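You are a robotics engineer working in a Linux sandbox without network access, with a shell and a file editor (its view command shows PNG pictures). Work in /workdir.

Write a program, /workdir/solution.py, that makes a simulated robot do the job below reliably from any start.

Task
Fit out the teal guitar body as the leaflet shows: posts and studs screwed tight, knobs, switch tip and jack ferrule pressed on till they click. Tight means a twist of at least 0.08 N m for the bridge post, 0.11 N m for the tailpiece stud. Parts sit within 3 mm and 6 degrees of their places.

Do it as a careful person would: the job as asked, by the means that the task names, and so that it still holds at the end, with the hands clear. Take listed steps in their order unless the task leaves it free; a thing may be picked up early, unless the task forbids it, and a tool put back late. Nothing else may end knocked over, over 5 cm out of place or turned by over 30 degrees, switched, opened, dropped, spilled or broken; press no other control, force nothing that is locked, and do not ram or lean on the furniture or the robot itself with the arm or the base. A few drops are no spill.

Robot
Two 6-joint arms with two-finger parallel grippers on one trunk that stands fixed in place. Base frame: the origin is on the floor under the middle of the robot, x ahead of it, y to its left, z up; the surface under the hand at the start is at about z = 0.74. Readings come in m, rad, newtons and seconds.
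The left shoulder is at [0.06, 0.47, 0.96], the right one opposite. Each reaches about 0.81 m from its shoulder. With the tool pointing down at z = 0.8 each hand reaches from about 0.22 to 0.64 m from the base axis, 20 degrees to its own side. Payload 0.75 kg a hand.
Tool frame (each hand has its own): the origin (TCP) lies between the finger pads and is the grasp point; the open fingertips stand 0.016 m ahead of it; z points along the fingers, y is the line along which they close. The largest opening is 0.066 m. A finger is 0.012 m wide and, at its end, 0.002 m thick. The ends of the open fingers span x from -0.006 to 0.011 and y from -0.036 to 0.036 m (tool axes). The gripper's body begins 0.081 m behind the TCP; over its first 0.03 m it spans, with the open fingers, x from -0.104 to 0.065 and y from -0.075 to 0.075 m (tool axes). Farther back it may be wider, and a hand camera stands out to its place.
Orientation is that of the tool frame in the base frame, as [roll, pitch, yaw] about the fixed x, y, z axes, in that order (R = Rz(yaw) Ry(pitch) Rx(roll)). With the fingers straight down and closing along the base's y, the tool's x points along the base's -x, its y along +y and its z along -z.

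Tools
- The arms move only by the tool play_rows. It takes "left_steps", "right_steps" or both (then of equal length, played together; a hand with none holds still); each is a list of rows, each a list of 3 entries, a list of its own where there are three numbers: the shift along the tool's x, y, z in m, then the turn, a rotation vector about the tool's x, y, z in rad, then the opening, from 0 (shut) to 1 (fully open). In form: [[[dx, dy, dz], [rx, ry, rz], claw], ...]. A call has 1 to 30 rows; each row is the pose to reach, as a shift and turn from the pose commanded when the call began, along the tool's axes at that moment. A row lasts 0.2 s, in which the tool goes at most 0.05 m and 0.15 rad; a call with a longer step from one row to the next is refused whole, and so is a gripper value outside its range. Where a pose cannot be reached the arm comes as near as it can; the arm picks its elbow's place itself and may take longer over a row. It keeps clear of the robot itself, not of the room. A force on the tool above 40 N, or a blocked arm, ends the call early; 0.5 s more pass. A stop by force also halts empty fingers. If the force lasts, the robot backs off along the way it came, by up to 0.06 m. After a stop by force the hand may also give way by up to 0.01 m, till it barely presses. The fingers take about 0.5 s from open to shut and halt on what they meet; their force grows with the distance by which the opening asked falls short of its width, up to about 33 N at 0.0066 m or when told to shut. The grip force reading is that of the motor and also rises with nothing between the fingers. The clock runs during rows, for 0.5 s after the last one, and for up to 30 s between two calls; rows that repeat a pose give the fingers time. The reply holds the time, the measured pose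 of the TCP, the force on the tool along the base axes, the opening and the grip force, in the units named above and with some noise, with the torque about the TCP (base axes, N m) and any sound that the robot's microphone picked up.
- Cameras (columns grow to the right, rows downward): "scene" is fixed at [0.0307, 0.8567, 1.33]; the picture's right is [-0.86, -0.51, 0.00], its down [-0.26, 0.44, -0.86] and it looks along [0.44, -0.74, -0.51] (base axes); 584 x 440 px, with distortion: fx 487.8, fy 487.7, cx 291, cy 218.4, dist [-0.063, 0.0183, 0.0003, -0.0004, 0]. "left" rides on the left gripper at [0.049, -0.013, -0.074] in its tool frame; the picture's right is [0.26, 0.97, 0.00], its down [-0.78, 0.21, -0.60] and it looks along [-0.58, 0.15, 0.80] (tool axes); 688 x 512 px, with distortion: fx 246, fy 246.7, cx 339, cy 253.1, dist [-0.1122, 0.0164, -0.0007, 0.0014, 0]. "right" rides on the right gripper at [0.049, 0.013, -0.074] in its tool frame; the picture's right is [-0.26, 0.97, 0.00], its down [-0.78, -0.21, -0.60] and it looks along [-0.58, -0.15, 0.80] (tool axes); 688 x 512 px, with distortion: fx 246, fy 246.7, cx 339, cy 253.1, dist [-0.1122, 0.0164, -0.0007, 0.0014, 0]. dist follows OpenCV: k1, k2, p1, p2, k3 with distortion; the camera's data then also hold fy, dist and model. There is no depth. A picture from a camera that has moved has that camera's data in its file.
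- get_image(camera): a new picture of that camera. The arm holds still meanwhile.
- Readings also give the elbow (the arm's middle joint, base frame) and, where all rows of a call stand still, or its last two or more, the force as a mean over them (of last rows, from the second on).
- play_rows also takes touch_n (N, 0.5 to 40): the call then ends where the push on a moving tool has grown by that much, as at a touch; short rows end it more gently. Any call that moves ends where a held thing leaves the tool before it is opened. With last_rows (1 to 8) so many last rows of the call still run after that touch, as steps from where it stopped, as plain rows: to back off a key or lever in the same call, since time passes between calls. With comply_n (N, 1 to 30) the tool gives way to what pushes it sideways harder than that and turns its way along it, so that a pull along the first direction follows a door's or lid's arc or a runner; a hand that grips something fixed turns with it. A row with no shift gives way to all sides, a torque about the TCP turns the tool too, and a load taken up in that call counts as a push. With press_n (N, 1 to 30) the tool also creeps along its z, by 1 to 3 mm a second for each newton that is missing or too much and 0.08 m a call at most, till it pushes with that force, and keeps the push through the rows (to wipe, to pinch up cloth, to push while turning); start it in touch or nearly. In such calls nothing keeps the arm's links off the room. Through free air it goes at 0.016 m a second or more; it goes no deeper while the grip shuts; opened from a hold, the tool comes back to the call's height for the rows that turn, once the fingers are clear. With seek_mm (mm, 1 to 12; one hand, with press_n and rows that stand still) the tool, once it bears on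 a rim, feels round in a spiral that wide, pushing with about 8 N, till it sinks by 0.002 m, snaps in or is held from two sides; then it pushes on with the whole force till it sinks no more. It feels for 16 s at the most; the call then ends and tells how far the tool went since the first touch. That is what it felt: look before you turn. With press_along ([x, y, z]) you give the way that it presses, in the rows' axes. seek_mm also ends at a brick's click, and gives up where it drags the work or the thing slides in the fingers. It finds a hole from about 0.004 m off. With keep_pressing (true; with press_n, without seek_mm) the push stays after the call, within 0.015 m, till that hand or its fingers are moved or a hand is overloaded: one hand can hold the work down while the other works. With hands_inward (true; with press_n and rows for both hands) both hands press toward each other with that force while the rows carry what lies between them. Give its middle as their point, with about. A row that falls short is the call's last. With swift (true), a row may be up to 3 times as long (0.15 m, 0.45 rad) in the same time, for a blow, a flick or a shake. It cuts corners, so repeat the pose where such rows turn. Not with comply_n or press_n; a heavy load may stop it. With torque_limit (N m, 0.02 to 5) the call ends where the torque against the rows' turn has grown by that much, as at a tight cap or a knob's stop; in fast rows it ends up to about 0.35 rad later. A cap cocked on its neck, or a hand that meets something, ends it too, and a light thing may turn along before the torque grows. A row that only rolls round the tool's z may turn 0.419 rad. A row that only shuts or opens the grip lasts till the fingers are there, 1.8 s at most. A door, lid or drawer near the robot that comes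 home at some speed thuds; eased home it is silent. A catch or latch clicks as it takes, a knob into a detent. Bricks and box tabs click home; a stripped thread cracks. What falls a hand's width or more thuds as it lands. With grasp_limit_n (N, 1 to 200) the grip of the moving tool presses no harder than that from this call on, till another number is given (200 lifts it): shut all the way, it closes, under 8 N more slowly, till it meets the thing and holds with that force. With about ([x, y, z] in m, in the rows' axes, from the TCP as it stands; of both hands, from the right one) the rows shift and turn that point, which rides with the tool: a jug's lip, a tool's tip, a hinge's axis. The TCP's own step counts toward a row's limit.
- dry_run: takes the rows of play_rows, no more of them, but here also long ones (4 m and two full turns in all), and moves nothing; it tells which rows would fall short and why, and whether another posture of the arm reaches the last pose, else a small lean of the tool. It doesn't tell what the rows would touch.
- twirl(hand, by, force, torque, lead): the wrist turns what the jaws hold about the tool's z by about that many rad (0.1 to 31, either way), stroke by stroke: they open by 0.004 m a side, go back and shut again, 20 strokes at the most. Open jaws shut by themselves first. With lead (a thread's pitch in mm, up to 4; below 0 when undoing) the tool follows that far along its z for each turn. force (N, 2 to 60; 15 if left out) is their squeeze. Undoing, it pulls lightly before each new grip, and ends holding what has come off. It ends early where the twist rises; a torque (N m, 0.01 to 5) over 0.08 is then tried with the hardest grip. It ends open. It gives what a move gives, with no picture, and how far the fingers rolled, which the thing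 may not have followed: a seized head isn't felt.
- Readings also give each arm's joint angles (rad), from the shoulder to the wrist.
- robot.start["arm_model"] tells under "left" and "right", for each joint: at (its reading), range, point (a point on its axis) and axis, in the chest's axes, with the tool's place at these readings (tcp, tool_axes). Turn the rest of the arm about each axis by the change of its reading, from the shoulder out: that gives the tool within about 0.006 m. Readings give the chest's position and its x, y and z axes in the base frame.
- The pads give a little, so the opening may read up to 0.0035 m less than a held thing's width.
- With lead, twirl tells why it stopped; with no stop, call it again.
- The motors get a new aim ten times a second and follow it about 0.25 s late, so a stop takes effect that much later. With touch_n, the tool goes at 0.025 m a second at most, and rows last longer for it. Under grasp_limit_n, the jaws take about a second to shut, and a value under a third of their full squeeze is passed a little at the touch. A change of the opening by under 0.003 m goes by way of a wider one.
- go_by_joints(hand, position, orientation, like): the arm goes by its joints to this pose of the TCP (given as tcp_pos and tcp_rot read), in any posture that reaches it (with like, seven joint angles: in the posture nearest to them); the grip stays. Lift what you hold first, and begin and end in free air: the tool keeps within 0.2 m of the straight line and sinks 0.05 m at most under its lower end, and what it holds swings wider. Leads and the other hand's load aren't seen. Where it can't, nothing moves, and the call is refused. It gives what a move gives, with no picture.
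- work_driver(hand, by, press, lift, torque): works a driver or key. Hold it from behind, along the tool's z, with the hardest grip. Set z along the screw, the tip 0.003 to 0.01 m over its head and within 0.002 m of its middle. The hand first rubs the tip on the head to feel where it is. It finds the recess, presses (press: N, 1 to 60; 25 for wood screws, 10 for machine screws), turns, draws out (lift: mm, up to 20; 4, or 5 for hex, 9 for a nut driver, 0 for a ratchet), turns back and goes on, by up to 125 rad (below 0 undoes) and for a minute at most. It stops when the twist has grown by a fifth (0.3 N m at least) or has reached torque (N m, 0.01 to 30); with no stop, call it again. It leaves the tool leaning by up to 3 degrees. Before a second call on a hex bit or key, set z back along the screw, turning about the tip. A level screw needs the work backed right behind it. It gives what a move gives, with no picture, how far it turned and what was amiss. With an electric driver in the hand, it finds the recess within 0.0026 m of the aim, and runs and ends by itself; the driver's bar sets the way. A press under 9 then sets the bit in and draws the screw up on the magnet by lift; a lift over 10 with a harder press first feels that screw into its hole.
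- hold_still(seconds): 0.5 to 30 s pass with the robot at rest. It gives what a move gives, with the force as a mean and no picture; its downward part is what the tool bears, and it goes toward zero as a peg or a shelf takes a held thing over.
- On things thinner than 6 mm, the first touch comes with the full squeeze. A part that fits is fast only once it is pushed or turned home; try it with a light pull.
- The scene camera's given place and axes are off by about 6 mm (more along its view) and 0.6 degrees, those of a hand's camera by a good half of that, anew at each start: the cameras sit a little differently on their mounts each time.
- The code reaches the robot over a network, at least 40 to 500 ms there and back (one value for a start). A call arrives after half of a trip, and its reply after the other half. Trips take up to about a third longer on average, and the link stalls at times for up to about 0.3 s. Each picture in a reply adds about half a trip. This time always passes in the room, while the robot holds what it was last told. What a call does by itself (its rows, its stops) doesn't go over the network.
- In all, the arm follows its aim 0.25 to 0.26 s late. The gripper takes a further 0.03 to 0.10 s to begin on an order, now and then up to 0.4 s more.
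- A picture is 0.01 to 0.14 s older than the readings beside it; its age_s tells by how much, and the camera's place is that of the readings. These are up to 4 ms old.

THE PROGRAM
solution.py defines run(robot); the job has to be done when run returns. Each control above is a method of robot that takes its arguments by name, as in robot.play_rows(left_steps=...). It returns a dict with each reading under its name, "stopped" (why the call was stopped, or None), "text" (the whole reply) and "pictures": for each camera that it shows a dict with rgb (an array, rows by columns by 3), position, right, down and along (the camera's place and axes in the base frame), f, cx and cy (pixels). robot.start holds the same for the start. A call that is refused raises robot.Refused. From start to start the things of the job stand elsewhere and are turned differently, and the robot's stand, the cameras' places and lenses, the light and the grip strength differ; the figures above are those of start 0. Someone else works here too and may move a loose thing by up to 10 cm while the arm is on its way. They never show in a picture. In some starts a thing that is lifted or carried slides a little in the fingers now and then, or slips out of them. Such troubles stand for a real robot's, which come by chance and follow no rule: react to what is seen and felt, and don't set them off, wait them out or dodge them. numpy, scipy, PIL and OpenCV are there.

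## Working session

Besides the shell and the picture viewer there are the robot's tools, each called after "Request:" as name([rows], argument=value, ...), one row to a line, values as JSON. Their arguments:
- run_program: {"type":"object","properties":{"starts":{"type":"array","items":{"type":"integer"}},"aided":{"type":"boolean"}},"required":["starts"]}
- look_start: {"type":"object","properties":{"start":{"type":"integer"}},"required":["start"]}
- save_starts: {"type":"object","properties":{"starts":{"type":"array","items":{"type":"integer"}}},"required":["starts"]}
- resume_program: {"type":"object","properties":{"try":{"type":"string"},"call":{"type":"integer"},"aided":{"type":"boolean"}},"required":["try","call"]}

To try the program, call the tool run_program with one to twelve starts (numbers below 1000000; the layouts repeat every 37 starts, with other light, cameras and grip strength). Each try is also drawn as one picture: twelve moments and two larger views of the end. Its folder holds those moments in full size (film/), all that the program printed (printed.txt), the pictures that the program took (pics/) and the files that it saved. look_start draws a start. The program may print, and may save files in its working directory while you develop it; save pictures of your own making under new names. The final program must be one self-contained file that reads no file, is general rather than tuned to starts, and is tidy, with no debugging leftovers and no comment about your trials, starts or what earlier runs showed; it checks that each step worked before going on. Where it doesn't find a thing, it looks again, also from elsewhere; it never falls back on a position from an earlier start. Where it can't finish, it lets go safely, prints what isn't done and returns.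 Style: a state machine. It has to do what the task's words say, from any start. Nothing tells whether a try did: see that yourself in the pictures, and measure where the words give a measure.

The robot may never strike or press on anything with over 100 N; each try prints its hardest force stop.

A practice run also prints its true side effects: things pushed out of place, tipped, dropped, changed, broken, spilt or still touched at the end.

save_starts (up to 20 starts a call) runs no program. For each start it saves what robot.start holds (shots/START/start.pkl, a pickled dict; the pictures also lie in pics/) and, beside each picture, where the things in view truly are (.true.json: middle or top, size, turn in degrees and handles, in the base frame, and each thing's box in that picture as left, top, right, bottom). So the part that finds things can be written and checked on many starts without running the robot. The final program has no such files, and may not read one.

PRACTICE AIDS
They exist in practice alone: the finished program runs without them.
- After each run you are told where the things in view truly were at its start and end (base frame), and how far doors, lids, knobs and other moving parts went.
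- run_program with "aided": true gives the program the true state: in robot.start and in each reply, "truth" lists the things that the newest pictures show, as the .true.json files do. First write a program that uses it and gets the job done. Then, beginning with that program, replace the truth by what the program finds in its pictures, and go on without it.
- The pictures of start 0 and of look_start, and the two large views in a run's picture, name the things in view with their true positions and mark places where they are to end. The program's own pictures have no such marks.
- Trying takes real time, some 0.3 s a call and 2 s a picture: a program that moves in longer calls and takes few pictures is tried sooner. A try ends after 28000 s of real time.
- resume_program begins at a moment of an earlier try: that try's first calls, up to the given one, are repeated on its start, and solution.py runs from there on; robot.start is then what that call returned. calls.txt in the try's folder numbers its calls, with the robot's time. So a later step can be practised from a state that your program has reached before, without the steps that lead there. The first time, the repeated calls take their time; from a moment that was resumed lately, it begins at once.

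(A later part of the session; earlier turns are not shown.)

```bash
cd /workdir/dev; cat src/h_job.py
```

```text
# ---------------------------------------------------------------- a part in the hand

class Load:
    """A part and the hand that holds it, or is about to, on the way down to a target.

    The target is a pose of the part in the body's frame, the hold its pose in the tool's frame.
    Heights are those of the part's base over the target, in mm.
    """

    def __init__(self, bench, arm, part, hold):
        self.bench, self.arm, self.part, self.hold = bench, arm, part, hold
        self.target, self.way = np.eye(4), UP
        self.offset, self.anchor, self.gap = np.zeros(6), np.zeros(3), 0.0

    def lost(self):
        self.part.pose = self.arm.pose @ self.hold
        return self.arm.gap < max(1.5 * MM, min(self.gap - 6 * MM, 0.6 * self.gap))

    def goal(self, height):
        return shifted(self.bench.body @ self.target @ inverse(self.hold), self.way * height * MM)

    def error(self):
        """The twist from the target to the part's base, with the level shift taken from the way down."""
        twist = -self.arm.miss(self.goal(0), self.hold[:3, 3])
        twist[:2] -= self.way[:2] * twist[2]
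        return twist

    def height(self):
        return self.error()[2] / MM

    def off_centre(self):
        """How far the part's ends lie beside their places, in mm."""
        error, kind = self.error(), self.part.kind
        return (norm(error[:2]) + abs(error[5]) * kind.radius * 0.8 * bool(kind.period)) / MM

    def sway(self, tool):
        """The lean that leaves the wrist over its anchor. The big joints stick, so the wrist does the fine work."""
        shift = self.anchor - self.arm.linkage.wrist(tool)
        return np.cross(UP, shift - self.way * shift[2]) / 0.22

    def head_for(self, target):
        self.target, self.offset = target, np.zeros(6)
        self.anchor = self.arm.linkage.wrist(self.goal(0))

    def hover(self, height, relief, points, margin):
        self.head_for(self.target)
        return self.arm.travel(self.goal(height), relief, points, margin)

    def command(self, height, push=0.0, aside=0.0):
        base = apply(self.goal(height), self.hold[:3, 3])
        twist = self.offset + aside
        twist[3:5] = self.sway(twisted(self.goal(height), twist, base))[:2]
        return self.arm.aim(twisted(self.goal(height), twist, base), push)

    def sink(self, height, push=0.0):
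        return self.arm.slide(self.command(height, push), step=4 * MM)

    def line_up(self, *heights):
        for height in heights:
            self.sink(height)
            self.offset -= (self.error() - np.eye(6)[2] * height * MM) * (0.7, 0.7, 0.5, 0, 0, 0.7)
            self.offset = np.clip(self.offset, -0.008, 0.008)

    def settle(self, height, level, low, high):
        """Comes to rest in free air, within so many mm beside, below and above a height, or as near as it can."""
        for slack in np.arange(1, 2, 0.1):
            if self.height() < height - low * slack:
                self.arm.rise(9 * MM, 6 * MM)
            self.line_up(*(height + above for above in (9, 4) if self.height() > height + above + 2))
            self.line_up(height + (high - low) / 2 + 0.3)
            if self.off_centre() < level * slack and -low * slack < self.height() - height < high * slack:
                return True
            if self.arm.reading("contact_force")[2] > 18:
                self.offset[2] = 0
                self.sink(self.height() + 0.5)
                break
        return False

    def stir(self, top, bottom, radius, push):
        """Bears down while the aim goes round a small circle, beginning on the shoulder's side."""
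        x, y, _ = -self.arm.linkage.wrist(self.arm.pose)
        kind, count = self.part.kind, max(6, int(4 * radius))
        circle = np.zeros((count + 1, 6))
        circle[:-1, :3] = around(radius * MM, count) @ rot_z(np.arctan2(y, x) - 2).T
        circle[:-1, 5] = bool(kind.period) * 0.3 * radius * MM / kind.radius * np.sin(np.arange(count) * np.pi / 2)
        heights = np.maximum(top + (bottom - top) * np.arange(1, count + 2) / 5, bottom)
        self.arm.slide(*(self.command(height, push, aside) for height, aside in zip(heights, circle)))

    def feel_in(self, top, bottom):
        """Feels for the seat in growing circles; tells whether the part has sunk to the bottom height."""
        for n, radius in enumerate((1.1, 1.9, 2.7, 3.5)):
            self.stir(bottom if n else top, bottom - 0.5, radius, min(1 + n, 3))
            if self.height() < bottom:
                return True
            self.offset -= 0.4 * self.error() * (1, 1, 0, 0, 0, 1)
        return False

    def work_down(self, bottom, slack):
        """Lets a part that has found its seat slide down; tells whether it has come near the bottom."""
        stalls = 0
        while not self.arm.clicked and self.height() > bottom + 0.5 and stalls < (1 if self.height() < bottom + slack else 3):
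            before = self.height()
            self.stir(before, max(before - 5, bottom - 0.3), 1.1 + 0.9 * stalls, 2.5 + stalls)
            stalls += self.height() > before - 0.7
            self.offset -= 0.4 * self.error() * (1, 1, 0, 0, 0, 1)
        return self.arm.clicked or self.height() < bottom + slack and self.off_centre() < 3

    def inspect(self):
        """Looks how the part lies in the fingers; tells whether it was seen there."""
        arm, kind = self.arm, self.part.kind
        self.part.pose = arm.pose @ self.hold
        shot = self.bench.look(arm)
        tool, pinch = arm.pose, apply(arm.pose, PAD_END)
        firm = looseness((1.5, 0.3, 0.15), (0.2, 0.2, 1.5), tool[:3, :3])
        fit = fit_shape([shot], kind.shape, tool @ self.hold, firm, pivot=pinch)
        slipped = search_shape([shot], kind.shape, fit.pose, looseness((2.5, 0.5, 2.5), (0.7, 7, 2), tool[:3, :3]),
                               0.85 * kind.support, 40, pinch)
        change = twist_between(fit.pose, slipped.pose)
        if slipped.support > fit.support + 0.05 and (norm(change[:3]) > 3 * MM or norm(change[3:]) > 0.04):
            fit = slipped
        if fit.support > 0.55 * kind.support:
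            self.hold, self.part.pose = inverse(tool) @ fit.pose, fit.pose
        return fit.support > 0.55 * kind.support

    def let_go(self):
        arm, kind = self.arm, self.part.kind
        self.part.pose = tidied(kind, arm.pose @ self.hold)
        arm.slide(arm.aim(arm.pose, sinking=0))
        arm.grip(max(arm.gap, 0 if kind.period else 2 * kind.radius - MM) + SPARE)
        arm.rise(30 * MM, 8 * MM, way_out(arm.pose))


class Screw(Load):
    """A screw that stands in its bushing, and the hand that turns it by rolling its wrist."""

    BRISK, STEADY, SLOW = 0.41, 0.1, 0.025      # rad in a row

    def __init__(self, bench, part):
        self.thread, self.home, seat = part.step.thread, part.step.home, bench.body @ part.step.seat()
        self.level, self.opening = (part.pose - bench.body)[2, 3] / MM, self.thread.grip.width * MM + 8 * MM
        self.angle_left, self.proofs, self.misses = 2 * np.pi * (self.level - self.home) / self.thread.pitch, 0, 0
        pinch = apply(seat, np.array(self.thread.grip.point) * MM)
        arm, tool = bench.reach(pinch)
        tool = tool @ frame(-FINGERTIP * UP)
        rolls = np.arange(-2.7, 2.71, 0.05)
        tools = np.array([tool @ spun(roll) for roll in rolls - arm.joints(tool)[5]])
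        points = hand_points(self.opening)
        dips = pinch[2] - (tools[:, 2, :3] @ points.T + tools[:, 2, 3:]).min(1)
        fine = (dips < max(2.2 * MM, dips.min() + 1.9 * MM)) & (bench.relief(but=part).cost(points, tools) < Route.HOPELESS)
        runs = np.flatnonzero(np.diff(np.r_[0, fine, 0])).reshape(-1, 2)
        first, last = max(runs, key=np.ptp, default=(40, 68))
        super().__init__(bench, arm, part, inverse(tools[first]) @ seat)
        self.target, self.span = part.step.seat(0), rolls[last - 1] - rolls[first]
        self.on_axis = self.hold

    def centre(self):
        """Puts the open fingers round the screw, with the arm's weight off them."""
        if self.off_centre() > 1.5 or not -1.0 < self.height() - self.level < 1.6:
            self.settle(self.level, 1.0, 0.6, 1.4)
            self.sink(self.level, -3)

    def stroke(self, angle, pace, squeeze, torque):
        """Turns the screw by an angle, or till it resists with the torque; tells whether it did.

        Only a plain roll can be brisk, but its axis runs near the edge of the pads, which would walk off
        a tight screw. A slow stroke therefore turns about the line from the wrist to the middle of the pads.
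        """
        arm, brisk = self.arm, pace == self.BRISK
        slant = 0 if brisk else FINGER_OFFSET / (arm.linkage.HAND + FINGERTIP)
        self.hold, axis = twisted(self.on_axis, np.eye(6)[4] * slant, -arm.linkage.HAND * UP), rot_y(slant) @ UP
        self.centre()
        start = arm.joints()[5]
        stop = arm.roll(min(angle, self.span), axis, 0, pace, grasp_limit_n=squeeze, torque_limit=torque)
        turned, self.gap = arm.joints()[5] - start, arm.gap
        if not self.gripped():
            return False
        self.angle_left -= turned
        self.level = self.home + max(0, self.angle_left) / (2 * np.pi) * self.thread.pitch
        self.part.pose = self.bench.body @ self.part.step.seat(self.level)
        if self.height() < self.home - 1.5:
            arm.grip(self.opening, grasp_limit_n=200)
            arm.rise(6 * MM, 6 * MM)
        arm.roll(-turned, axis, self.opening, max(pace, 0.145), grasp_limit_n=200)
        return "torque" in stop

    def gripped(self):
        return abs(self.gap / MM - self.thread.grip.width) < 5


# ---------------------------------------------------------------- the job

class State(Enum):
    SURVEY = auto()
    NEXT_STEP = auto()
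    SEARCH = auto()
    SCRUTINISE = auto()
    PLAN = auto()
    APPROACH = auto()
    TAKE = auto()
    CARRY = auto()
    SET_DOWN = auto()
    INSERT = auto()
    PRESS = auto()
    PUSH_HOME = auto()
    REACH_SCREW = auto()
    RUN_DOWN = auto()
    TIGHTEN = auto()
    VERIFY = auto()
    WITHDRAW = auto()
    END = auto()


class Job:
    """The state machine. Each state is the method of its name, which returns the next state."""

    MOST_GRASPS, MOST_INSERTIONS, MOST_FASTENINGS = 16, 4, 4
    AREAS = np.array(list(product((0.32, 0.46, 0.6), (-0.47, -0.24, 0, 0.26, 0.52))))

    def __init__(self, robot):
        self.robot, self.bench = robot, Bench(robot)
        self.arm = self.bench.arms[1]
        self.step = self.part = self.route = self.grasp = self.load = None
        self.areas, self.suspects, self.fumbles = [], [], []
        self.grasps, self.insertions, self.fastenings = Counter(), 0, 0

    def run(self, state=State.SURVEY):
        while state is not State.END:
            try:
                state = getattr(self, state.name.lower())()
            except self.robot.Refused as refusal:
                print(f"The robot refused a move: {refusal}")
                state = State.END if state is State.WITHDRAW else State.WITHDRAW
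        for step in self.steps_left():
            print(f"Not done: the {step.kind.name}.")

    def steps_left(self):
        return [step for step in LEAFLET if not any(part.step is step and part.fast for part in self.bench.parts)]

    def park(self, arm):
        if arm.pose[2, 3] < FACE + 70 * MM:
            arm.rise(FACE + 90 * MM - arm.pose[2, 3], 40 * MM)
        arm.swing(arm.over((0.32, 0.38 * arm.side, 0.94)))

    def use(self, arm):
        if self.arm is not arm:
            self.park(self.arm)
        self.arm = arm

    def view(self, point, yaw=None, lean=0.0, **options):
        self.arm.swing(self.arm.over(point, yaw, lean))
        self.arm.call("hold_still", seconds=0.5)
        return self.bench.look(self.arm, **options)

    def view_of(self, spot, height, yaw=None):
        """A shot from over a spot and clear of everything, with the hand leaning as far as the reach demands."""
        arm, point = self.arm, spot + height * UP
        lean = np.clip((norm((point - arm.linkage.shoulder)[:2]) - 0.56) / arm.linkage.HAND, 0, 0.7)
        overlap = self.bench.relief().overlap(hand_points(arm.opening), arm.over(point, yaw, lean)[None])[0]
        point = point + UP * max(0, overlap + 15 * MM)
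        arm.rise(max(0, min(point[2], FACE + 90 * MM) - arm.pose[2, 3]), 30 * MM)
        return self.view(point, yaw, lean)

    def calibrate(self, arm):
        """Finds the hand's camera and the arm's errors; returns the shots of the body."""
        side = arm.side
        for x, y in ((0.5, 0.4), (0.42, 0.25), (0.56, 0.5)):
            arm.swing(arm.over((x, y * side, 0.92)))
            if arm.find_mount():
                break
        for x, y in ((0.36, 0.11), (0.4, 0.06), (0.36, 0.2)):
            arm.swing(arm.over((x, 0.03 + y * side, 0.98)))
            if self.bench.find_body(arm):
                y = np.clip((self.bench.body[1, 3] - 0.05) * side + 0.08, 0.05, 0.3) * side
                return [self.view(point, yaw * side, reaches=(9, 6, 4, 3, 2, 1.5))
                        for point, yaw in (((0.44, y, 0.93), -1.5), ((0.42, y, 0.9), 0.6))]
        return []

    def survey(self):
        """Each arm in turn finds the body, and then the parts on its side."""
        bench, overview = self.bench, []
        for arm in bench.arms:
            self.use(arm)
            body_shots = self.calibrate(arm)
            if not body_shots:
                print("The guitar body was not found.")
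                return State.WITHDRAW
            shots = [self.view((x, 0.36 * arm.side, 0.94), lean=lean)
                     for x, lean in ((0.32, 0), (0.44, 0), (0.56, 0), (0.65, 0.35))]
            overview += body_shots + shots[2:]
            shots = [shot.without([apply(bench.body, BODY.rim * MM)], 1) for shot in shots + body_shots]
            patch = Patch((0.22, min(0, 0.66 * arm.side)), (0.82, max(0.05, 0.72 * arm.side)))
            for kind in bench.SIDES[arm.name]:
                bench.gather(shots, patch, kind)
                if kind is GUARD and not bench.missing(GUARD):
                    bench.fixtures += TRAY.solids(bench.parts[-1].pose)
        bench.add_leaflet(overview)
        return State.NEXT_STEP

    def next_step(self):
        """Takes the steps in their order. Both screws of a pair are put in before either is turned."""
        steps = self.steps_left()
        if not steps:
            return State.WITHDRAW
        seated = {part.step: part for part in self.bench.parts}
        self.step = min((step for step in steps if step.kind is steps[0].kind), key=lambda step: step in seated)
        self.part, self.fastenings = seated.get(self.step), 0
        if not self.part:
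            return State.PLAN
        return State.REACH_SCREW if self.step.thread else self.miss_part()

    def search_from(self, spot):
        self.areas = [spot, *sorted(self.AREAS, key=lambda area: norm(area - spot))]
        return State.SEARCH

    def miss_part(self):
        """Forgets a part that is not, or may not be, as it was."""
        self.bench.parts.remove(self.part)
        return self.search_from(self.part.middle[:2])

    def note_mishap(self):
        """The tailpiece lies loose till its studs are in, so it has to be checked again after a mishap with one."""
        for part in self.bench.parts:
            if part.kind is TAILPIECE and self.step.kind is STUD:
                part.fast = False

    def get_over(self, spot):
        """Opens and lifts the hand, and changes to the other one if the spot is on its side."""
        self.arm.opening = FULL_GAP
        self.arm.rise(max(0, FACE + 90 * MM - self.arm.pose[2, 3]), 30 * MM)
        if spot[1] * self.arm.side < -0.03:
            self.use(self.bench.arms[int(spot[1] < 0)])
            self.arm.grip(FULL_GAP)

    def search(self):
        """Looks for the step's part in the next area."""
        if not self.areas:
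            print(f"No {self.step.kind.name} was found.")
            return State.WITHDRAW
        spot = self.areas.pop(0)
        self.get_over(spot)
        shots = [self.view_of((np.clip(spot[0], 0.3, 0.6) + dx, spot[1] + dy, TABLE), 0.18)
                 for dx, dy in ((-0.01, -0.05), (-0.02, 0.05), (0.07, 0.05), (0.08, -0.05))]
        self.suspects = self.bench.suspects(shots, Patch(spot - 0.18, spot + 0.18), self.step.kind)
        return State.SCRUTINISE if self.suspects else State.SEARCH

    def scrutinise(self):
        """Looks at the likeliest suspect from close by and from three sides, to tell which way up it lies."""
        bench, kind = self.bench, self.step.kind
        part = Part(kind, tidied(kind, self.suspects[0].pose), sure=True)
        near = [norm(apply(fit.pose, kind.middle) - part.middle) < kind.radius + 10 * MM for fit in self.suspects]
        guesses = [fit.pose for fit, close in zip(self.suspects, near) if close][:25]
        guesses += [part.pose @ twisted(np.eye(4), np.eye(6)[4] * np.radians(turn), kind.middle) for turn in range(0, 360, 30)]
        self.suspects = [fit for fit, close in zip(self.suspects, near) if not close][:10]
        bench.parts.append(part)
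        self.get_over(part.middle)
        shots = [self.view_of(part.middle, height, yaw) for height, yaw in ((0.11, None), (0.06, -1.3), (0.06, 1.3))]
        bench.parts.remove(part)
        fits = bench.weigh(shots, kind, guesses, 3.6)
        if not fits:
            return State.SCRUTINISE if self.suspects else State.SEARCH
        bench.parts.append(replace(part, pose=tidied(kind, fits[0].pose)))
        return State.PLAN

    def plan(self):
        """Chooses a part for the step, the arm and the grasp."""
        if self.steps_left()[0].kind is not self.step.kind:
            return State.NEXT_STEP
        loose = [part for part in self.bench.parts if part.kind is self.step.kind and not part.step]
        if not loose:
            return self.search_from(np.array([0.46, 0.4 if self.step.kind in Bench.SIDES["left"] else -0.35]))
        self.part = min(loose, key=lambda part: apart(part.pose, self.bench.body @ self.step.seat()))
        if self.part.sure and self.step.standing(inverse(self.bench.body) @ self.part.pose) < self.step.leeway:
            self.part.sure = False
            return State.VERIFY
        self.route = Route(self.bench, self.part, self.step)
        arm, self.grasp, cost = self.route.first_grasp(self.fumbles)
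        self.grasps[self.step] += 1
        if self.grasps[self.step] > self.MOST_GRASPS or cost == np.inf:
            print(f"The {self.step.kind.name} could not be brought to its place.")
            return State.WITHDRAW
        turn = self.route.best_turn(arm, self.part.pose, self.grasp.tool, self.grasp.width + SPARE)
        self.load = Load(self.bench, arm, self.part, inverse(turn @ self.grasp.tool))
        self.use(arm)
        return State.APPROACH

    def approach(self):
        """Brings the open hand over the part and looks whether it is still there."""
        self.arm.opening = min(FULL_GAP, self.grasp.width + 24 * MM)
        self.hover_over_part()
        return State.TAKE if self.bench.confirm(self.bench.look(self.arm), self.part) else self.miss_part()

    def hover_over_part(self):
        load, part = self.load, self.part
        load.target = inverse(self.bench.body) @ part.pose
        load.way = way_out(load.goal(0))
        clearance = part.top - apply(load.goal(0), hand_points(self.arm.opening))[:, 2].min()
        load.hover(clearance / MM + 16, self.bench.relief(), hand_points(self.arm.opening), 22 * MM)

    def take(self):
        arm, load, part, width = self.arm, self.load, self.part, self.grasp.width
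        arm.opening = min(FULL_GAP, width + SPARE)
        load.target = inverse(self.bench.body) @ part.pose
        if norm(load.sway(load.goal(0))) > 0.012:
            self.hover_over_part()
        settled = load.settle(0, 1.0, 1.3, 1.1)
        planned, load.hold = load.hold, inverse(arm.pose) @ part.pose
        arm.grip(0, grasp_limit_n=200)
        load.gap, self.insertions = arm.gap, 0
        if abs(arm.gap + MM - width) > (3 if self.grasp.seats else 8) * MM or arm.gap < 3 * MM:
            self.fumbles.append(part.pose @ inverse(planned))
            if part.sure and settled and arm.gap < 3 * MM and self.grasps[self.step] > 3:
                self.bench.decoys.append(copy(part))
            arm.grip(width + SPARE)
            arm.rise(40 * MM, way=load.way)
            return self.miss_part()
        load.way, part.sure = UP, False
        load.hold[1, 3] -= apply(load.hold @ inverse(planned), PAD_END)[1] + self.grasp.aside
        if part.kind is TAILPIECE and any(other.kind is STUD and other.step for other in self.bench.parts):
            load.head_for(min(self.step.seat(0) @ part.kind.turns, key=lambda seat: norm(seat - load.target)))
            return State.INSERT     # it hangs on one stud, and is slid back rather than lifted
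        return State.CARRY

    def carry(self):
        """Brings the part over its seat or a place to set it down, and looks at it there."""
        arm, load, route, step = self.arm, self.load, self.route, self.step
        for _ in range(3):
            start = arm.pose
            pose, seating = route.destination(arm, load.hold, self.grasp.seats and self.insertions < self.MOST_INSERTIONS)
            load.target = step.seat(0) @ inverse(route.seat) @ pose if seating else inverse(self.bench.body) @ pose
            points = apply(load.hold, np.r_[step.kind.shape.corners, step.kind.filling[:80]])
            clear = route.relief.depths(points, load.goal(0)[None])[0, 0] / MM + 7
            points, margin = np.r_[points, hand_points(arm.gap)], 14 * MM + 0.3 * step.kind.radius
            arrived = load.hover(max(clear, 9 + seating * step.entry), route.relief, points, margin)
            back = (start - arm.pose)[:3, 3]
            if load.lost():
                self.note_mishap()
                self.part.pose = shifted(self.part.pose, back * min(1, 0.08 / (norm(back) + MM)))
                return self.miss_part()
            if not arrived and norm(back[:2]) < 30 * MM:    # it is caught where it was taken
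                arm.slide(arm.aim(shifted(arm.pose, back * UP)), step=5 * MM)
                load.let_go()
                return self.miss_part()
            load.inspect()
            if norm(load.sway(load.goal(0))) < 0.015 and load.off_centre() < 6:
                break
        return State.INSERT if seating else State.SET_DOWN

    def set_down(self):
        """Sets the part down for a new grip. One that can't be held upright is left to topple."""
        load, part = self.load, self.part
        load.line_up(5, 2)
        for height in (-0.7, -1.7, -3):
            load.sink(height)
            if load.height() < 0.7:
                break
        height = load.height()
        load.let_go()
        part.pose = shifted(part.pose, -UP * height * MM)
        return State.PLAN if tilt_of(part.pose) < 0.1 else self.miss_part()

    def insert(self):
        load, step = self.load, self.step
        self.insertions, self.arm.clicked = self.insertions + 1, False
        load.line_up(step.entry + 5, step.entry + 2)
        if step.fixing is Fixing.LAID:
            for _ in range(8):
                load.sink(-0.5, 0.5)
                if load.off_centre() < 0.6:
                    break
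                load.offset -= 0.6 * load.error() * (1, 1, 0, 0, 0, 1)
            entered = load.off_centre() < 0.6
        else:
            bottom = step.thread.start if step.thread else step.home
            slack = {Fixing.SCREWED: -0.28 * bottom, Fixing.GUIDED: 2.5, Fixing.PRESSED: 4.5}[step.fixing]
            patience = 0.7 + 0.3 * self.insertions
            entered = load.feel_in(step.entry, step.entry - 2.2 / patience ** 2) and load.work_down(bottom, slack * patience)
        if not entered:
            self.note_mishap()
        if not entered and not load.lost():
            self.arm.rise((step.entry + 12 - load.height()) * MM, 6 * MM)
            return State.CARRY
        return State.PRESS if step.fixing is Fixing.PRESSED and not load.lost() else self.leave_in_seat()

    def leave_in_seat(self):
        step = self.step
        self.load.let_go()
        self.part.pose = self.bench.body @ step.seat(step.thread and step.thread.start)
        self.part.fast = step.fixing is Fixing.PRESSED and self.arm.clicked
        return State.VERIFY

    def press(self):
        """Presses the part on as it is held, no harder than the fingers can bear. It may click before it is quite home."""
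        for push in (6, 9, 12):
            if not self.arm.clicked or self.load.height() > self.step.home + push / 12:
                self.load.sink(self.load.height() - 0.5, push)
        return self.leave_in_seat()

    def push_home(self):
        """Presses on the part's top with the shut fingertips till it clicks."""
        step, seat = self.step, self.bench.body @ self.step.seat()
        arm, tool = self.bench.reach(apply(seat, step.kind.height * UP))
        self.use(arm)
        self.load = load = Load(self.bench, arm, self.part, frame(PAD_END) @ inverse(tool) @ seat)
        load.target, arm.clicked = step.seat(0), self.part.fast
        arm.grip(0)
        load.hover(step.home + 14, self.bench.relief(), hand_points(0), 10 * MM)
        load.line_up(step.home + 8, step.home + 5)
        for push in (2, 7, 12, 18, 24):
            if not arm.clicked or push < 15:
                load.sink(min(load.height(), step.home) - 0.5, push)
        arm.rise(30 * MM)
        self.part.fast = arm.clicked
        return State.VERIFY

    def reach_screw(self):
        self.load = screw = Screw(self.bench, self.part)
        self.use(screw.arm)
        screw.arm.opening = screw.opening
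        screw.hover(screw.level + 24, self.bench.relief(), hand_points(screw.opening), 16 * MM)
        self.bench.look(screw.arm)
        return State.RUN_DOWN

    def run_down(self):
        """One long stroke with a light grip: brisk while the screw is surely far from home."""
        screw = self.load
        if screw.angle_left > 4.5 and not (screw.misses or self.fastenings):
            resisted = screw.stroke(screw.angle_left - 3.2, Screw.BRISK, 13, 0.07)
        else:
            resisted = screw.stroke(2.85, Screw.STEADY, 16, 0.07)
        if not screw.gripped() or screw.misses > 4:
            return self.leave_screw()
        return State.TIGHTEN if resisted or screw.angle_left < -15 else State.RUN_DOWN

    def tighten(self):
        """One slow stroke with a hard grip. A screw is tight when it has twice resisted with more than its due."""
        screw, tight = self.load, self.step.thread.torque
        if screw.stroke(0.6, Screw.SLOW, 300 * tight, tight + max(0.02, 0.05 - 0.01 * screw.misses)):
            screw.proofs += 1
            return self.leave_screw() if screw.proofs == 2 else State.TIGHTEN
        screw.misses += 1
        return State.RUN_DOWN if screw.gripped() else self.leave_screw()

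    def leave_screw(self):
        self.arm.grip(self.arm.gap + 4 * MM, grasp_limit_n=200)
        self.arm.rise(30 * MM)
        self.part.fast = self.load.proofs == 2
        if self.part.fast:
            self.part.pose = self.bench.body @ self.step.seat()
        return State.VERIFY

    def verify(self):
        """Looks whether the part sits in its place, if need be from three sides."""
        arm, bench, part, step, kind = self.arm, self.bench, self.part, self.step, self.step.kind
        arm.grip(kind.grips[0].width * MM + 26 * MM)
        bench.calibration.loosen_body(1 * MM)
        shots = [bench.look(arm)]
        for turn in (-1.2, 1.2, None):
            fit = bench.examine(shots, part)
            standing = step.standing(inverse(bench.body) @ fit.pose)
            if fit.support > (0.72 if turn else 0.55) * kind.support and standing < step.leeway:
                if step.thread and abs(fit.pose - part.pose)[2, 3] > 3 * MM:
                    part.pose, part.fast = bench.body @ step.seat(step.home + max(standing, 0)), False
                return self.fasten(standing)
            if turn:
                shots.append(self.view_of(part.middle, 0.06, turn))
        part.step, part.fast = None, False
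        if fit.support < 0.95 * kind.support:
            return self.miss_part()
        part.pose = tidied(kind, fit.pose)
        return State.PLAN

    def fasten(self, standing):
        """Goes on from a part that sits in its seat, so many mm over its home."""
        part, step = self.part, self.step
        newly, part.step, self.fastenings = part.step is None, step, self.fastenings + 1
        part.fast = part.fast or step.fixing in (Fixing.LAID, Fixing.GUIDED)
        proud = newly and step.fixing is Fixing.PRESSED and standing > 3
        if part.fast and not proud or newly and step.thread:
            return State.NEXT_STEP
        if self.fastenings > self.MOST_FASTENINGS:
            print(f"The {step.kind.name} is in its place but could not be made fast.")
            return State.WITHDRAW
        return State.REACH_SCREW if step.thread else State.PUSH_HOME

    def withdraw(self):
        """Lowers what the hand may still hold till it rests, lets go and gets clear."""
        arm = self.arm
        if arm.opening < MM and arm.gap > 3 * MM:
            arm.slide(shifted(arm.command, UP * (TABLE - arm.pose[2, 3])), step=5 * MM, touch_n=5)
            arm.grip(arm.gap + SPARE)
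        self.park(arm)
        return State.END


def run(robot):
    Job(robot).run()
```

```bash
cd /workdir/dev; cat src/d_parts.py; cat t5.py; cat y21.py
```

```text
# ---------------------------------------------------------------- the parts

@dataclass
class Grip:
    """Where the fingertips go on a part (mm), its width there, and the heading of the tool's x."""
    point: tuple
    width: float
    heading: float = 0.0
    cost: float = 0.0
    seats: bool = True          # whether the part can be seated when held so


@dataclass(eq=False)
class Kind:
    name: str
    shape: Shape
    face: float                 # the height in mm of the level edges by which it is spotted
    period: float               # the turn after which it looks the same; 0 for a round part
    grips: list
    support: float              # the share of its edges that a clear sighting confirms
    light: tuple = (0, 9)       # the range of its brightness against its surroundings
    yellow: tuple = (-9, 9)     # the range of its yellowness
    shelf: float = TABLE        # the height on which it is laid out
    waists: tuple = ()          # the heights and widths in mm by which a stepped part can be gripped when it lies

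    @cached_property
    def height(self):
        return self.shape.corners[:, 2].max()

    @cached_property
    def radius(self):
        return norm(self.shape.corners[:, :2], axis=1).max()

    @cached_property
    def middle(self):
        return UP * self.height / 2

    @cached_property
    def filling(self):
        """Points all through the solid."""
        corners = self.shape.corners
        points = np.random.default_rng(0).uniform(corners.min(0), corners.max(0), (1500, 3))
        return points[self.shape.holds(points, -0.4)][:250]

    @cached_property
    def turns(self):
        """The turns that leave it as it was."""
        return np.array([spun(angle) for angle in np.arange(0, 2 * np.pi - 1e-6, self.period or np.pi / 12)])

    def attitudes(self):
        """Turns that bring each of its distinct sides to the top."""
        for tilt in np.radians(np.arange(0, 181, 15)):
            count = 2 * round(np.sin(tilt) * self.period / np.radians(30))
            for turn in np.linspace(0, self.period, max(1, count), endpoint=False):
                yield rot_y(tilt) @ rot_z(turn)


def pickup_shape(dot_weight):
    shape = Shape().box((37.6, 69.6), (0, 24), weights=(0.4, 0.4, 0)).loop(rectangle((36.4, 67.8)), 24.8)
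    for x in (-9, 9):
        for y in np.arange(-2.5, 3) * 10.3:
            shape.circle(2.35, 25, (x, y), dot_weight)
    return shape


def ring_shape():
    shape, outside, window = Shape(), rectangle((46.7, 89.7)), rectangle((39.2, 71.2))
    for side in (1, -1):
        shape.box((3.75, 89.7), (0, 8), (side * 21.475, 0), (0, 0, 0))
        shape.box((46.7, 9.25), (0, 8), (0, side * 40.225), (0, 0, 0))
    for corner in outside:
        shape.line((*corner, 0), (*corner, 8), 0.4)
    return shape.loop(outside, 8).loop(outside, 0, 0.4).loop(window, 8).loop(window, 0, 0.4)


def bridge_shape():
    shape = Shape().box((12.9, 91.2), (0, 9.9), weights=(0.3, 0.3, 1))
    for k in np.arange(-2.5, 3):
        shape.box((5.7, 8.9), (9.9, 11), (1.4 * k, 10.25 * k), (0.4, 0, 0.2))
        shape.box((1.5, 6), (11, 13), (1.4 * k, 10.25 * k), (0, 0, 0))
    return shape.circle(3.2, 9.9, (0, 37), 2).circle(3.2, 9.9, (0, -37), 2)


def tailpiece_shape():
    shape = Shape().box((16.8, 101.7), (0, 4.1), weights=(1, 1, 0.7))
    shape.box((17.5, 58), (4.1, 9.3), weights=(0.2, 0.3, 0.5)).box((13, 54), (9.3, 11.5), weights=(0, 0, 0))
    return shape.circle(4.9, 4.1, (0, 41)).circle(4.9, 4.1, (0, -41))


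def guard_shape():
    outline = [(-72.1, 23.7), (-75.6, 3.6), (-76.9, -6.3), (-76, -12.6), (-72.9, -18.2), (-66.3, -21.5), (-57.1, -21.8),
               (-47.1, -19.7), (-37.2, -17.3), (-25.7, -16), (-14.2, -15.5), (-2.8, -16.1), (8.6, -17.4), (20.1, -19.7),
               (31.5, -22), (42.9, -23.5), (54.3, -24.1), (64.3, -22.9), (70.3, -20.1), (74.9, -15.6), (77.3, -9.1),
               (77.3, -2.1), (74.6, 7.7), (68.3, 23.7)]
    shape = Shape(spacing=2).box((154, 47.5), (0, 2.9), weights=(0, 0, 0)).loop(outline, 3, change=BRIGHTER)
    return shape.circle(2.6, 3, (-55, 2.5), 2).circle(2.6, 3, (55, -2.5), 2)


def knob_shape():
    shape = Shape().cone((12.3, 11.45), (0, 14.2), weights=(0.7, 1, 0.8)).circle(3.2, 0, weight=2)
    return shape.cone(7.6, (14.2, 15.3), weights=(0, 0, 1))


def post_shape():
    shape = Shape().cone(3.8, (0, 11.5), weights=(0.2, 0.5, 0)).cone(9.6, (11.5, 18.6), weights=(0.2, 0.3, 1))
    return shape.cone(2.2, (18.6, 29.1), weights=(0, 0.7, 0.7))


def stud_shape():
    shape = Shape().cone(3.9, (0, 16.6), weights=(0.5, 1, 0))
    return shape.cone(8.4, (16.6, 30.7), weights=(1, 1, 0)).circle(8.2, 30.8)


def ferrule_shape():
    shape = Shape().cone(6, (0, 11.3), weights=(0.2, 0.3, 0))
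    return shape.cone(9.6, (11.3, 20), weights=(0.2, 0.3, 1)).circle(2.9, 20, change=DARKER)


class TipShape(Shape):
    """A cone under a dome."""

    RADIUS, CENTRE = 5.4, 13 * UP

    def __init__(self):
        super().__init__()
        self.cone((4.3, self.RADIUS), (0, 13), weights=(1, 1, 0)).cone((self.RADIUS, 2), (13, 18), weights=(0, 0, 0))

    def outlines(self, eye):
        sight = (eye / MM - self.CENTRE) / norm(eye / MM - self.CENTRE)
        normals = around(1, 24)[:, :2] @ np.linalg.svd(sight[None])[2][1:]
        normals = self.RADIUS * normals[normals[:, 2] > -0.2]
        return super().outlines(eye) + [self.rows(self.CENTRE + normals, np.cross(sight, normals) * np.pi / 12, 1)]


def washer_shape():
    return Shape().cone(16.7, (0, 1.6), weights=(0.2, 0, 1)).circle(6.4, 1.6)


def rack_shape():
    shape = Shape(spacing=3).box((34, 170), (0, 20), weights=(0.3, 0, 0.4))
    for y in (-66, -22, 22, 66):
        shape.circle(4.2, 20, (0, y), 2, DARKER)
    return shape


def tray_shape():
    """The tray with its holders, in the frame of the pickguard that lies on it."""
    shape = Shape().box((172, 142), (-17, -11), (0, -40)).box((11, 64), (-11, 0), (-36, -2))
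    shape.box((11, 64), (-11, 0), (36, -2)).cone(12, (-11, 3), (53, -80))
    return shape.cone(4, (-11, 5), (0, -80)).cone(9, (-11, -1), (-58, -80))


def bar_grips(width, z, offset):
    return [Grip((0, y, z), width, np.pi / 2, abs(y) / 20) for y in (0, -offset, offset)]


SILVERY, GOLDEN = (-9, 0.17), (0.33, 9)
POST = Kind("bridge post", post_shape(), 18.6, 0, [Grip((0, 0, 12.5), 19)], 0.75, yellow=SILVERY,
            waists=((15, 19), (4, 7.6)))
STUD = Kind("tailpiece stud", stud_shape(), 31, 0, [Grip((0, 0, 20), 17)], 0.75, yellow=GOLDEN,
            waists=((23.5, 17), (7, 7.8)))
FERRULE = Kind("jack ferrule", ferrule_shape(), 20, 0, [Grip((0, 0, 16), 20)], 0.75, yellow=SILVERY,
               waists=((15.5, 20), (4, 12)))
TIP = Kind("switch tip", TipShape(), 13, 0, [Grip((0, 0, 6), 10)], 0.72, (0.75, 9), (-9, 0.35))
VOLUME_KNOB = Kind("amber knob", knob_shape(), 14.75, 0, [Grip((0, 0, 4), 24)], 0.75, yellow=GOLDEN)
TONE_KNOB = Kind("black knob", knob_shape(), 14.75, 0, [Grip((0, 0, 4), 24)], 0.75, (0, 0.8), (-9, 0.25))
WASHER = Kind("switch washer", washer_shape(), 1.6, 0, [Grip((0, 0, -1.3), 33)], 0.8, (0.95, 9), shelf=TABLE + 16 * MM)
GUARD = Kind("pickguard", guard_shape(), 3, 2 * np.pi, [Grip((-12, 4, -0.6), 39, turn) for turn in (0, np.pi)], 0.8,
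             shelf=TABLE + 17 * MM)
BLACK_PICKUP = Kind("black pickup", pickup_shape(0.6), 25, np.pi, bar_grips(38, 17.5, 22), 0.65, (0, 0.6))
SILVER_PICKUP = Kind("silver pickup", pickup_shape(0.1), 25, np.pi, bar_grips(38, 17.5, 22), 0.6, (0.7, 9), SILVERY)
RING = Kind("pickup ring", ring_shape(), 8, np.pi,
            bar_grips(47, 2, 30) + [Grip((0, y, 2), 9, 0, 2, False) for y in (-40.3, 40.3)], 0.8, (0.85, 9))
BRIDGE = Kind("bridge", bridge_shape(), 9.9, np.pi, bar_grips(14, 2.5, 24), 0.75, yellow=(-9, 0.3))
TAILPIECE = Kind("tailpiece", tailpiece_shape(), 4.1, np.pi, bar_grips(18, 2.5, 20), 0.7, yellow=GOLDEN)
RACK = Kind("rack", rack_shape(), 20, np.pi, [], 0.7)
TRAY = tray_shape()


class Fixing(Enum):
    LAID = auto()       # it only lies in its place
    GUIDED = auto()     # it slides into or over something
    PRESSED = auto()
    SCREWED = auto()


@dataclass
class Thread:
    """The height (mm) of a screw's base where its thread begins, the twist (N m) that is tight, and the grip for turning."""
    start: float
    torque: float
    grip: Grip
    pitch: float = 1.25


@dataclass(eq=False)
class Step:
    """A part's place on the body, and the heights (mm) of its base where it meets its seat and when it is home."""
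    kind: Kind
    at: tuple
    entry: float
    home: float
    fixing: Fixing
    thread: Thread = None

    @property
    def leeway(self):
        """How many mm over its home a part may seem to stand that is in its seat but not fast yet."""
        return 2.7 + (self.thread.start - self.home if self.thread else 5 * (self.fixing is Fixing.PRESSED))

    def seat(self, height=None):
        return frame(np.array([*self.at, self.home if height is None else height]) * MM)

    def standing(self, pose):
        """How many mm over its home the part stands at a pose in the body's frame; infinite if it is off its seat."""
        kind = self.kind
        x, y, z = (apply(pose, kind.middle) - apply(self.seat(), kind.middle)) / MM
        turn = abs(wrapped(yaw_of(pose), kind.period)) if kind.period else 0
        return z if np.hypot(x, y) < 2.6 and tilt_of(pose) < 0.1 and turn < 0.06 and z > -4 else np.inf


LEAFLET = [
    *(Step(POST, at, 0, -11.2, Fixing.SCREWED, Thread(-6, 0.08, Grip((0, 0, 14.2), 20))) for at in POST_HOLES),
    Step(TAILPIECE, np.mean(STUD_HOLES, 0), 0, 0, Fixing.LAID),
    *(Step(STUD, at, 4.6, -11.8, Fixing.SCREWED, Thread(-4, 0.11, Grip((0, 0, 26.5), 17))) for at in STUD_HOLES),
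    Step(BRIDGE, np.mean(POST_HOLES, 0), 17.6, 6.7, Fixing.GUIDED),
    Step(BLACK_PICKUP, CAVITIES[0], 0, -15, Fixing.GUIDED),
    Step(SILVER_PICKUP, CAVITIES[1], 0, -15, Fixing.GUIDED),
    *(Step(RING, at, 9.5, 0, Fixing.GUIDED) for at in CAVITIES),
    Step(GUARD, np.mean(GUARD_PINS, 0), 5.9, 0, Fixing.GUIDED),
    Step(FERRULE, JACK_HOLE, 0, -11.5, Fixing.PRESSED),
    Step(WASHER, SWITCH, 3.9, 0, Fixing.GUIDED),
    Step(TIP, SWITCH, 14.5, 5.7, Fixing.PRESSED),
    *(Step(TONE_KNOB, at, 11.5, 2.3, Fixing.PRESSED) for at in TONE_POTS),
    *(Step(VOLUME_KNOB, at, 11.5, 2.3, Fixing.PRESSED) for at in VOLUME_POTS),
]


# ---------------------------------------------------------------- spotting parts

class Patch:
    """A level rectangle of the room as a raster whose cells are a whole number of mm wide."""

    def __init__(self, low, high, coarseness=1):
        self.low, self.coarseness, self.cell = np.array(low, float), coarseness, coarseness * MM
        self.size = tuple(cv2.getOptimalDFTSize(round(n)) for n in (np.array(high) - low) / self.cell)

    def spectrum(self, shots, height):
        """The transform of the edges on which the shots agree at a height, as complex numbers of doubled direction."""
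        fine = np.moveaxis(np.indices(np.multiply(self.size, self.coarseness)), 0, -1) - (self.coarseness - 1) / 2
        points = np.dstack([self.low + fine * MM, np.full(fine.shape[:2], height)]).astype(np.float32)
        total, weights = 0, 3.0
        for shot in shots:
            pixels, sight = shot.project(points), shot.camera[:3, 3] - points
            seen = cv2.erode(shot.shows(pixels).astype(np.uint8), np.ones((3, 3)))
            weight = seen * (sight[..., 2] / (sight ** 2).sum(2)) ** 4
            image = cv2.GaussianBlur(sample(shot.image, pixels), (0, 0), 0.7)
            edges = ((cv2.Sobel(image, -1, 0, 1) / 8 + 1j * cv2.Sobel(image, -1, 1, 0) / 8) ** 2).sum(2)
            total = total + weight * edges / (abs(edges) + cv2.GaussianBlur(abs(edges), (0, 0), 2) + 4.0 ** 2)
            weights = weights + weight
        edges = (total / weights).reshape(self.size[0], self.coarseness, self.size[1], -1).mean((1, 3))
        return fft2((edges - 0.8 * gaussian_filter(edges, 4)).astype(np.complex64))

    def matches(self, spectra, points, tangents, weights, span):
        """For each turn of some edges, as seen from above, the map of how well they match."""
        for yaw in np.arange(0, span + 1e-6, 2.5 * self.cell / norm(points[:, :2], axis=1).max()):
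            cells = (points @ rot_z(yaw).T / self.cell).round().astype(int)
            normals = (tangents[:, 1] - 1j * tangents[:, 0]) * np.exp(1j * yaw)
            template = np.zeros(self.size, np.complex64)
            np.add.at(template, (cells[:, 0], cells[:, 1]), weights * normals ** 2 / (abs(normals) + 1e-9))
            template /= np.maximum(abs(template), self.cell)
            yield yaw, ifft2(spectra * fft2(template / abs(template).sum() ** 0.6).conj()).real

    def peaks(self, scores, count):
        """The cells and places of the highest peaks of a map."""
        cells = np.argwhere((scores == cv2.dilate(scores, np.ones((13, 13)))) & (scores > 0.1))
        cells = sorted(map(tuple, cells), key=lambda cell: -scores[cell])[:count]
        return [(cell, self.low + np.array(cell) * self.cell) for cell in cells]


def spot_upright(shots, patch, kind, floor):
    """The likeliest poses of parts of a kind that stand upright on a floor."""
    table = kind.shape.edges(UP)
    weights = table[:, 9] * (abs(table[:, 2] / MM - kind.face) < 0.6)
    spectrum = patch.spectrum(shots, floor + kind.face * MM)
    best, yaws = np.zeros(patch.size, np.float32), np.zeros(patch.size)
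    for yaw, scores in patch.matches(spectrum, table[:, :3], table[:, 3:6], weights, kind.period):
        yaws[scores > best], best = yaw, np.maximum(best, scores)
    return [frame((*place, floor), rot_z(yaws[cell])) for cell, place in patch.peaks(best, 4 if kind.period else 8)]


def spot_fallen(shots, kind, relief):
    """Likely poses of a part that may lie anyhow, best first: its looks from all sides are matched under each camera."""
    coarseness = int(1 + kind.radius / 0.035)
    views = [(shot, Patch(shot.camera[:2, 3] - (0.09, 0.12), shot.camera[:2, 3] + (0.15, 0.12), coarseness), level)
             for shot in shots for level in np.linspace(TABLE, FACE, 3) + kind.height / 2]
    spectra, guesses = np.array([patch.spectrum([shot], level) for shot, patch, level in views]), []
    for attitude in kind.attitudes():
        table = kind.shape.evened().edges(kind.middle + attitude[2])
        points, tangents = (table[:, :3] - kind.middle) @ attitude.T, table[:, 3:6] @ attitude.T
        best, yaws = np.zeros(spectra.shape, np.float32), np.zeros(spectra.shape, np.float32)
        for yaw, scores in views[0][1].matches(spectra, points, tangents, table[:, 9], 2 * np.pi):
            yaws[scores > best], best = yaw, np.maximum(best, scores)
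        for (shot, patch, level), scores, turns in zip(views, best, yaws):
            for cell, place in patch.peaks(scores, 2):
                sight = (shot.camera[:3, 3] - (*place, level)) / norm(shot.camera[:3, 3] - (*place, level))
                pose = frame((*place, level), rot(np.cross(UP, sight)) @ rot_z(turns[cell]) @ attitude) @ frame(-kind.middle)
                shifts = np.arange(-16, 17, 2)[:, None] * MM * sight
                lowest = np.argmax(relief.buries(apply(pose, kind.filling) + shifts[:, None]) < 0.05)
                if lowest:
                    guesses.append((scores[cell], shifted(pose, shifts[lowest])))
    return [pose for _, pose in sorted(guesses, key=lambda guess: -guess[0])]


def colour_at(shots, points):
    """The median colour of some points over the shots that show them."""
    colours = [sample(shot.image, pixels)[shot.shows(pixels)] for shot in shots for pixels in [shot.project(points)]]
    colours = np.concatenate(colours)
    return np.median(colours, axis=0) + (1, 0, 0) if len(colours) else np.array([1.0, 0, 0])


def colour_misfit(shots, kind, pose):
    """How far the colour at a pose lies outside the ranges of a kind."""
    outer = kind.filling[norm(kind.filling[:, :2], axis=1) > (0 if kind.period else 0.7 * kind.radius)]
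    light, _, yellow = colour_at(shots, apply(pose, outer))
    beside = colour_at(shots, pose[:3, 3] + around(kind.radius + 15 * MM))[0]
    return sum(abs(value - np.clip(value, *limits))
               for value, limits in ((light / beside, kind.light), (yellow / light, kind.yellow)))


# simulate righting: t5.py seed step-indices
from off import *
def rest(kind,R):
    com=kind.filling.mean(0); C=kind.shape.corners-com; h=lambda R:-(C@R[2]).min()
    for st in (.03,.005):
        for _ in range(200):
            c=[rot(np.array([np.cos(a),np.sin(a),0])*st)@R for a in np.arange(0,6.28,.2618)]; b=min(c,key=h)
            if h(b)>h(R)-1e-7: break
            R=b
    return R
def put(B,p,at,R):
    R=rest(p.kind,R); z=B.floors(np.array([at]))[0]; P=frame((*at[:2],0),R)@frame(-p.kind.middle)
    p.pose=tidied(p.kind,shifted(P,UP*(z-apply(P,p.kind.shape.corners)[:,2].min())))
dice=np.random.default_rng(int(sys.argv[1]))
for n in map(int,sys.argv[2:]):
    B=job_at('021_start10',46).bench; step=LEAFLET[n]; p=[p for p in B.parts if p.kind is step.kind][0]
    at=p.middle if p.kind.shelf==TABLE else np.array([.35,.45,0])
    while tilt_of(p.pose)<.2: put(B,p,at,Rotation.random(random_state=dice).as_matrix())
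    o=step.kind.name; t=time.time()
    for k in range(7):
        r=Route(B,p,step); arm,g,c=r.first_grasp([]); arm.readings[arm.name+'_finger_gap']=g.width
        if c==np.inf: o+=' INF'; break
        turn=r.best_turn(arm,p.pose,g.tool,g.width+SPARE); q,s=r.destination(arm,inverse(turn@g.tool),g.seats)
        o+=' | t%d %s c%d l%d w%d>%s%d l%d'%(np.degrees(tilt_of(p.pose)),arm.name[0],c,np.degrees(lean_of(p.pose@turn@g.tool)),g.width*1e3,'SEAT' if s else 'ft'[int(q[2,3]<.78)],np.degrees(tilt_of(q)),np.degrees(lean_of(q@turn@g.tool)))
        if s: break
        put(B,p,apply(q,p.kind.middle),q[:3,:3])
    print(o,'%.0fs'%((time.time()-t)/(k+1)),flush=True)

# ---- experiment: let parts fall during some carries
RATE = 0.14
def _inject():
    travel, play, state = Arm.travel, Arm.play, dict(on=False, dice=None, count=Counter())
    def my_travel(self, goal, *a):
        state['dice'] = state['dice'] or np.random.default_rng(int(abs(JOB.bench.body[1, 3]) * 1e7))
        state['on'] = LOG.tag == 'CARRY' and apart(goal, self.pose) > 0.05 and state['dice'].random() < RATE and state['count'][JOB.step] < 1
        return travel(self, goal, *a)
    def my_play(self, commands, **options):
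        if not state['on']: return play(self, commands, **options)
        state['on'] = False; state['count'][JOB.step] += 1; k = int(state['dice'].integers(3, max(4, len(commands) - 3)))
        play(self, commands[:k]); self.opening = min(FULL_GAP, self.gap + 7 * MM); print('   inject', self.pose[:3, 3] / MM)
        play(self, commands[k:k + 2]); self.opening = 0; play(self, commands[k + 2:k + 3] + [commands[min(k + 2, len(commands) - 1)]] * 3)
        return False
    Arm.travel, Arm.play = my_travel, my_play
_inject()
```

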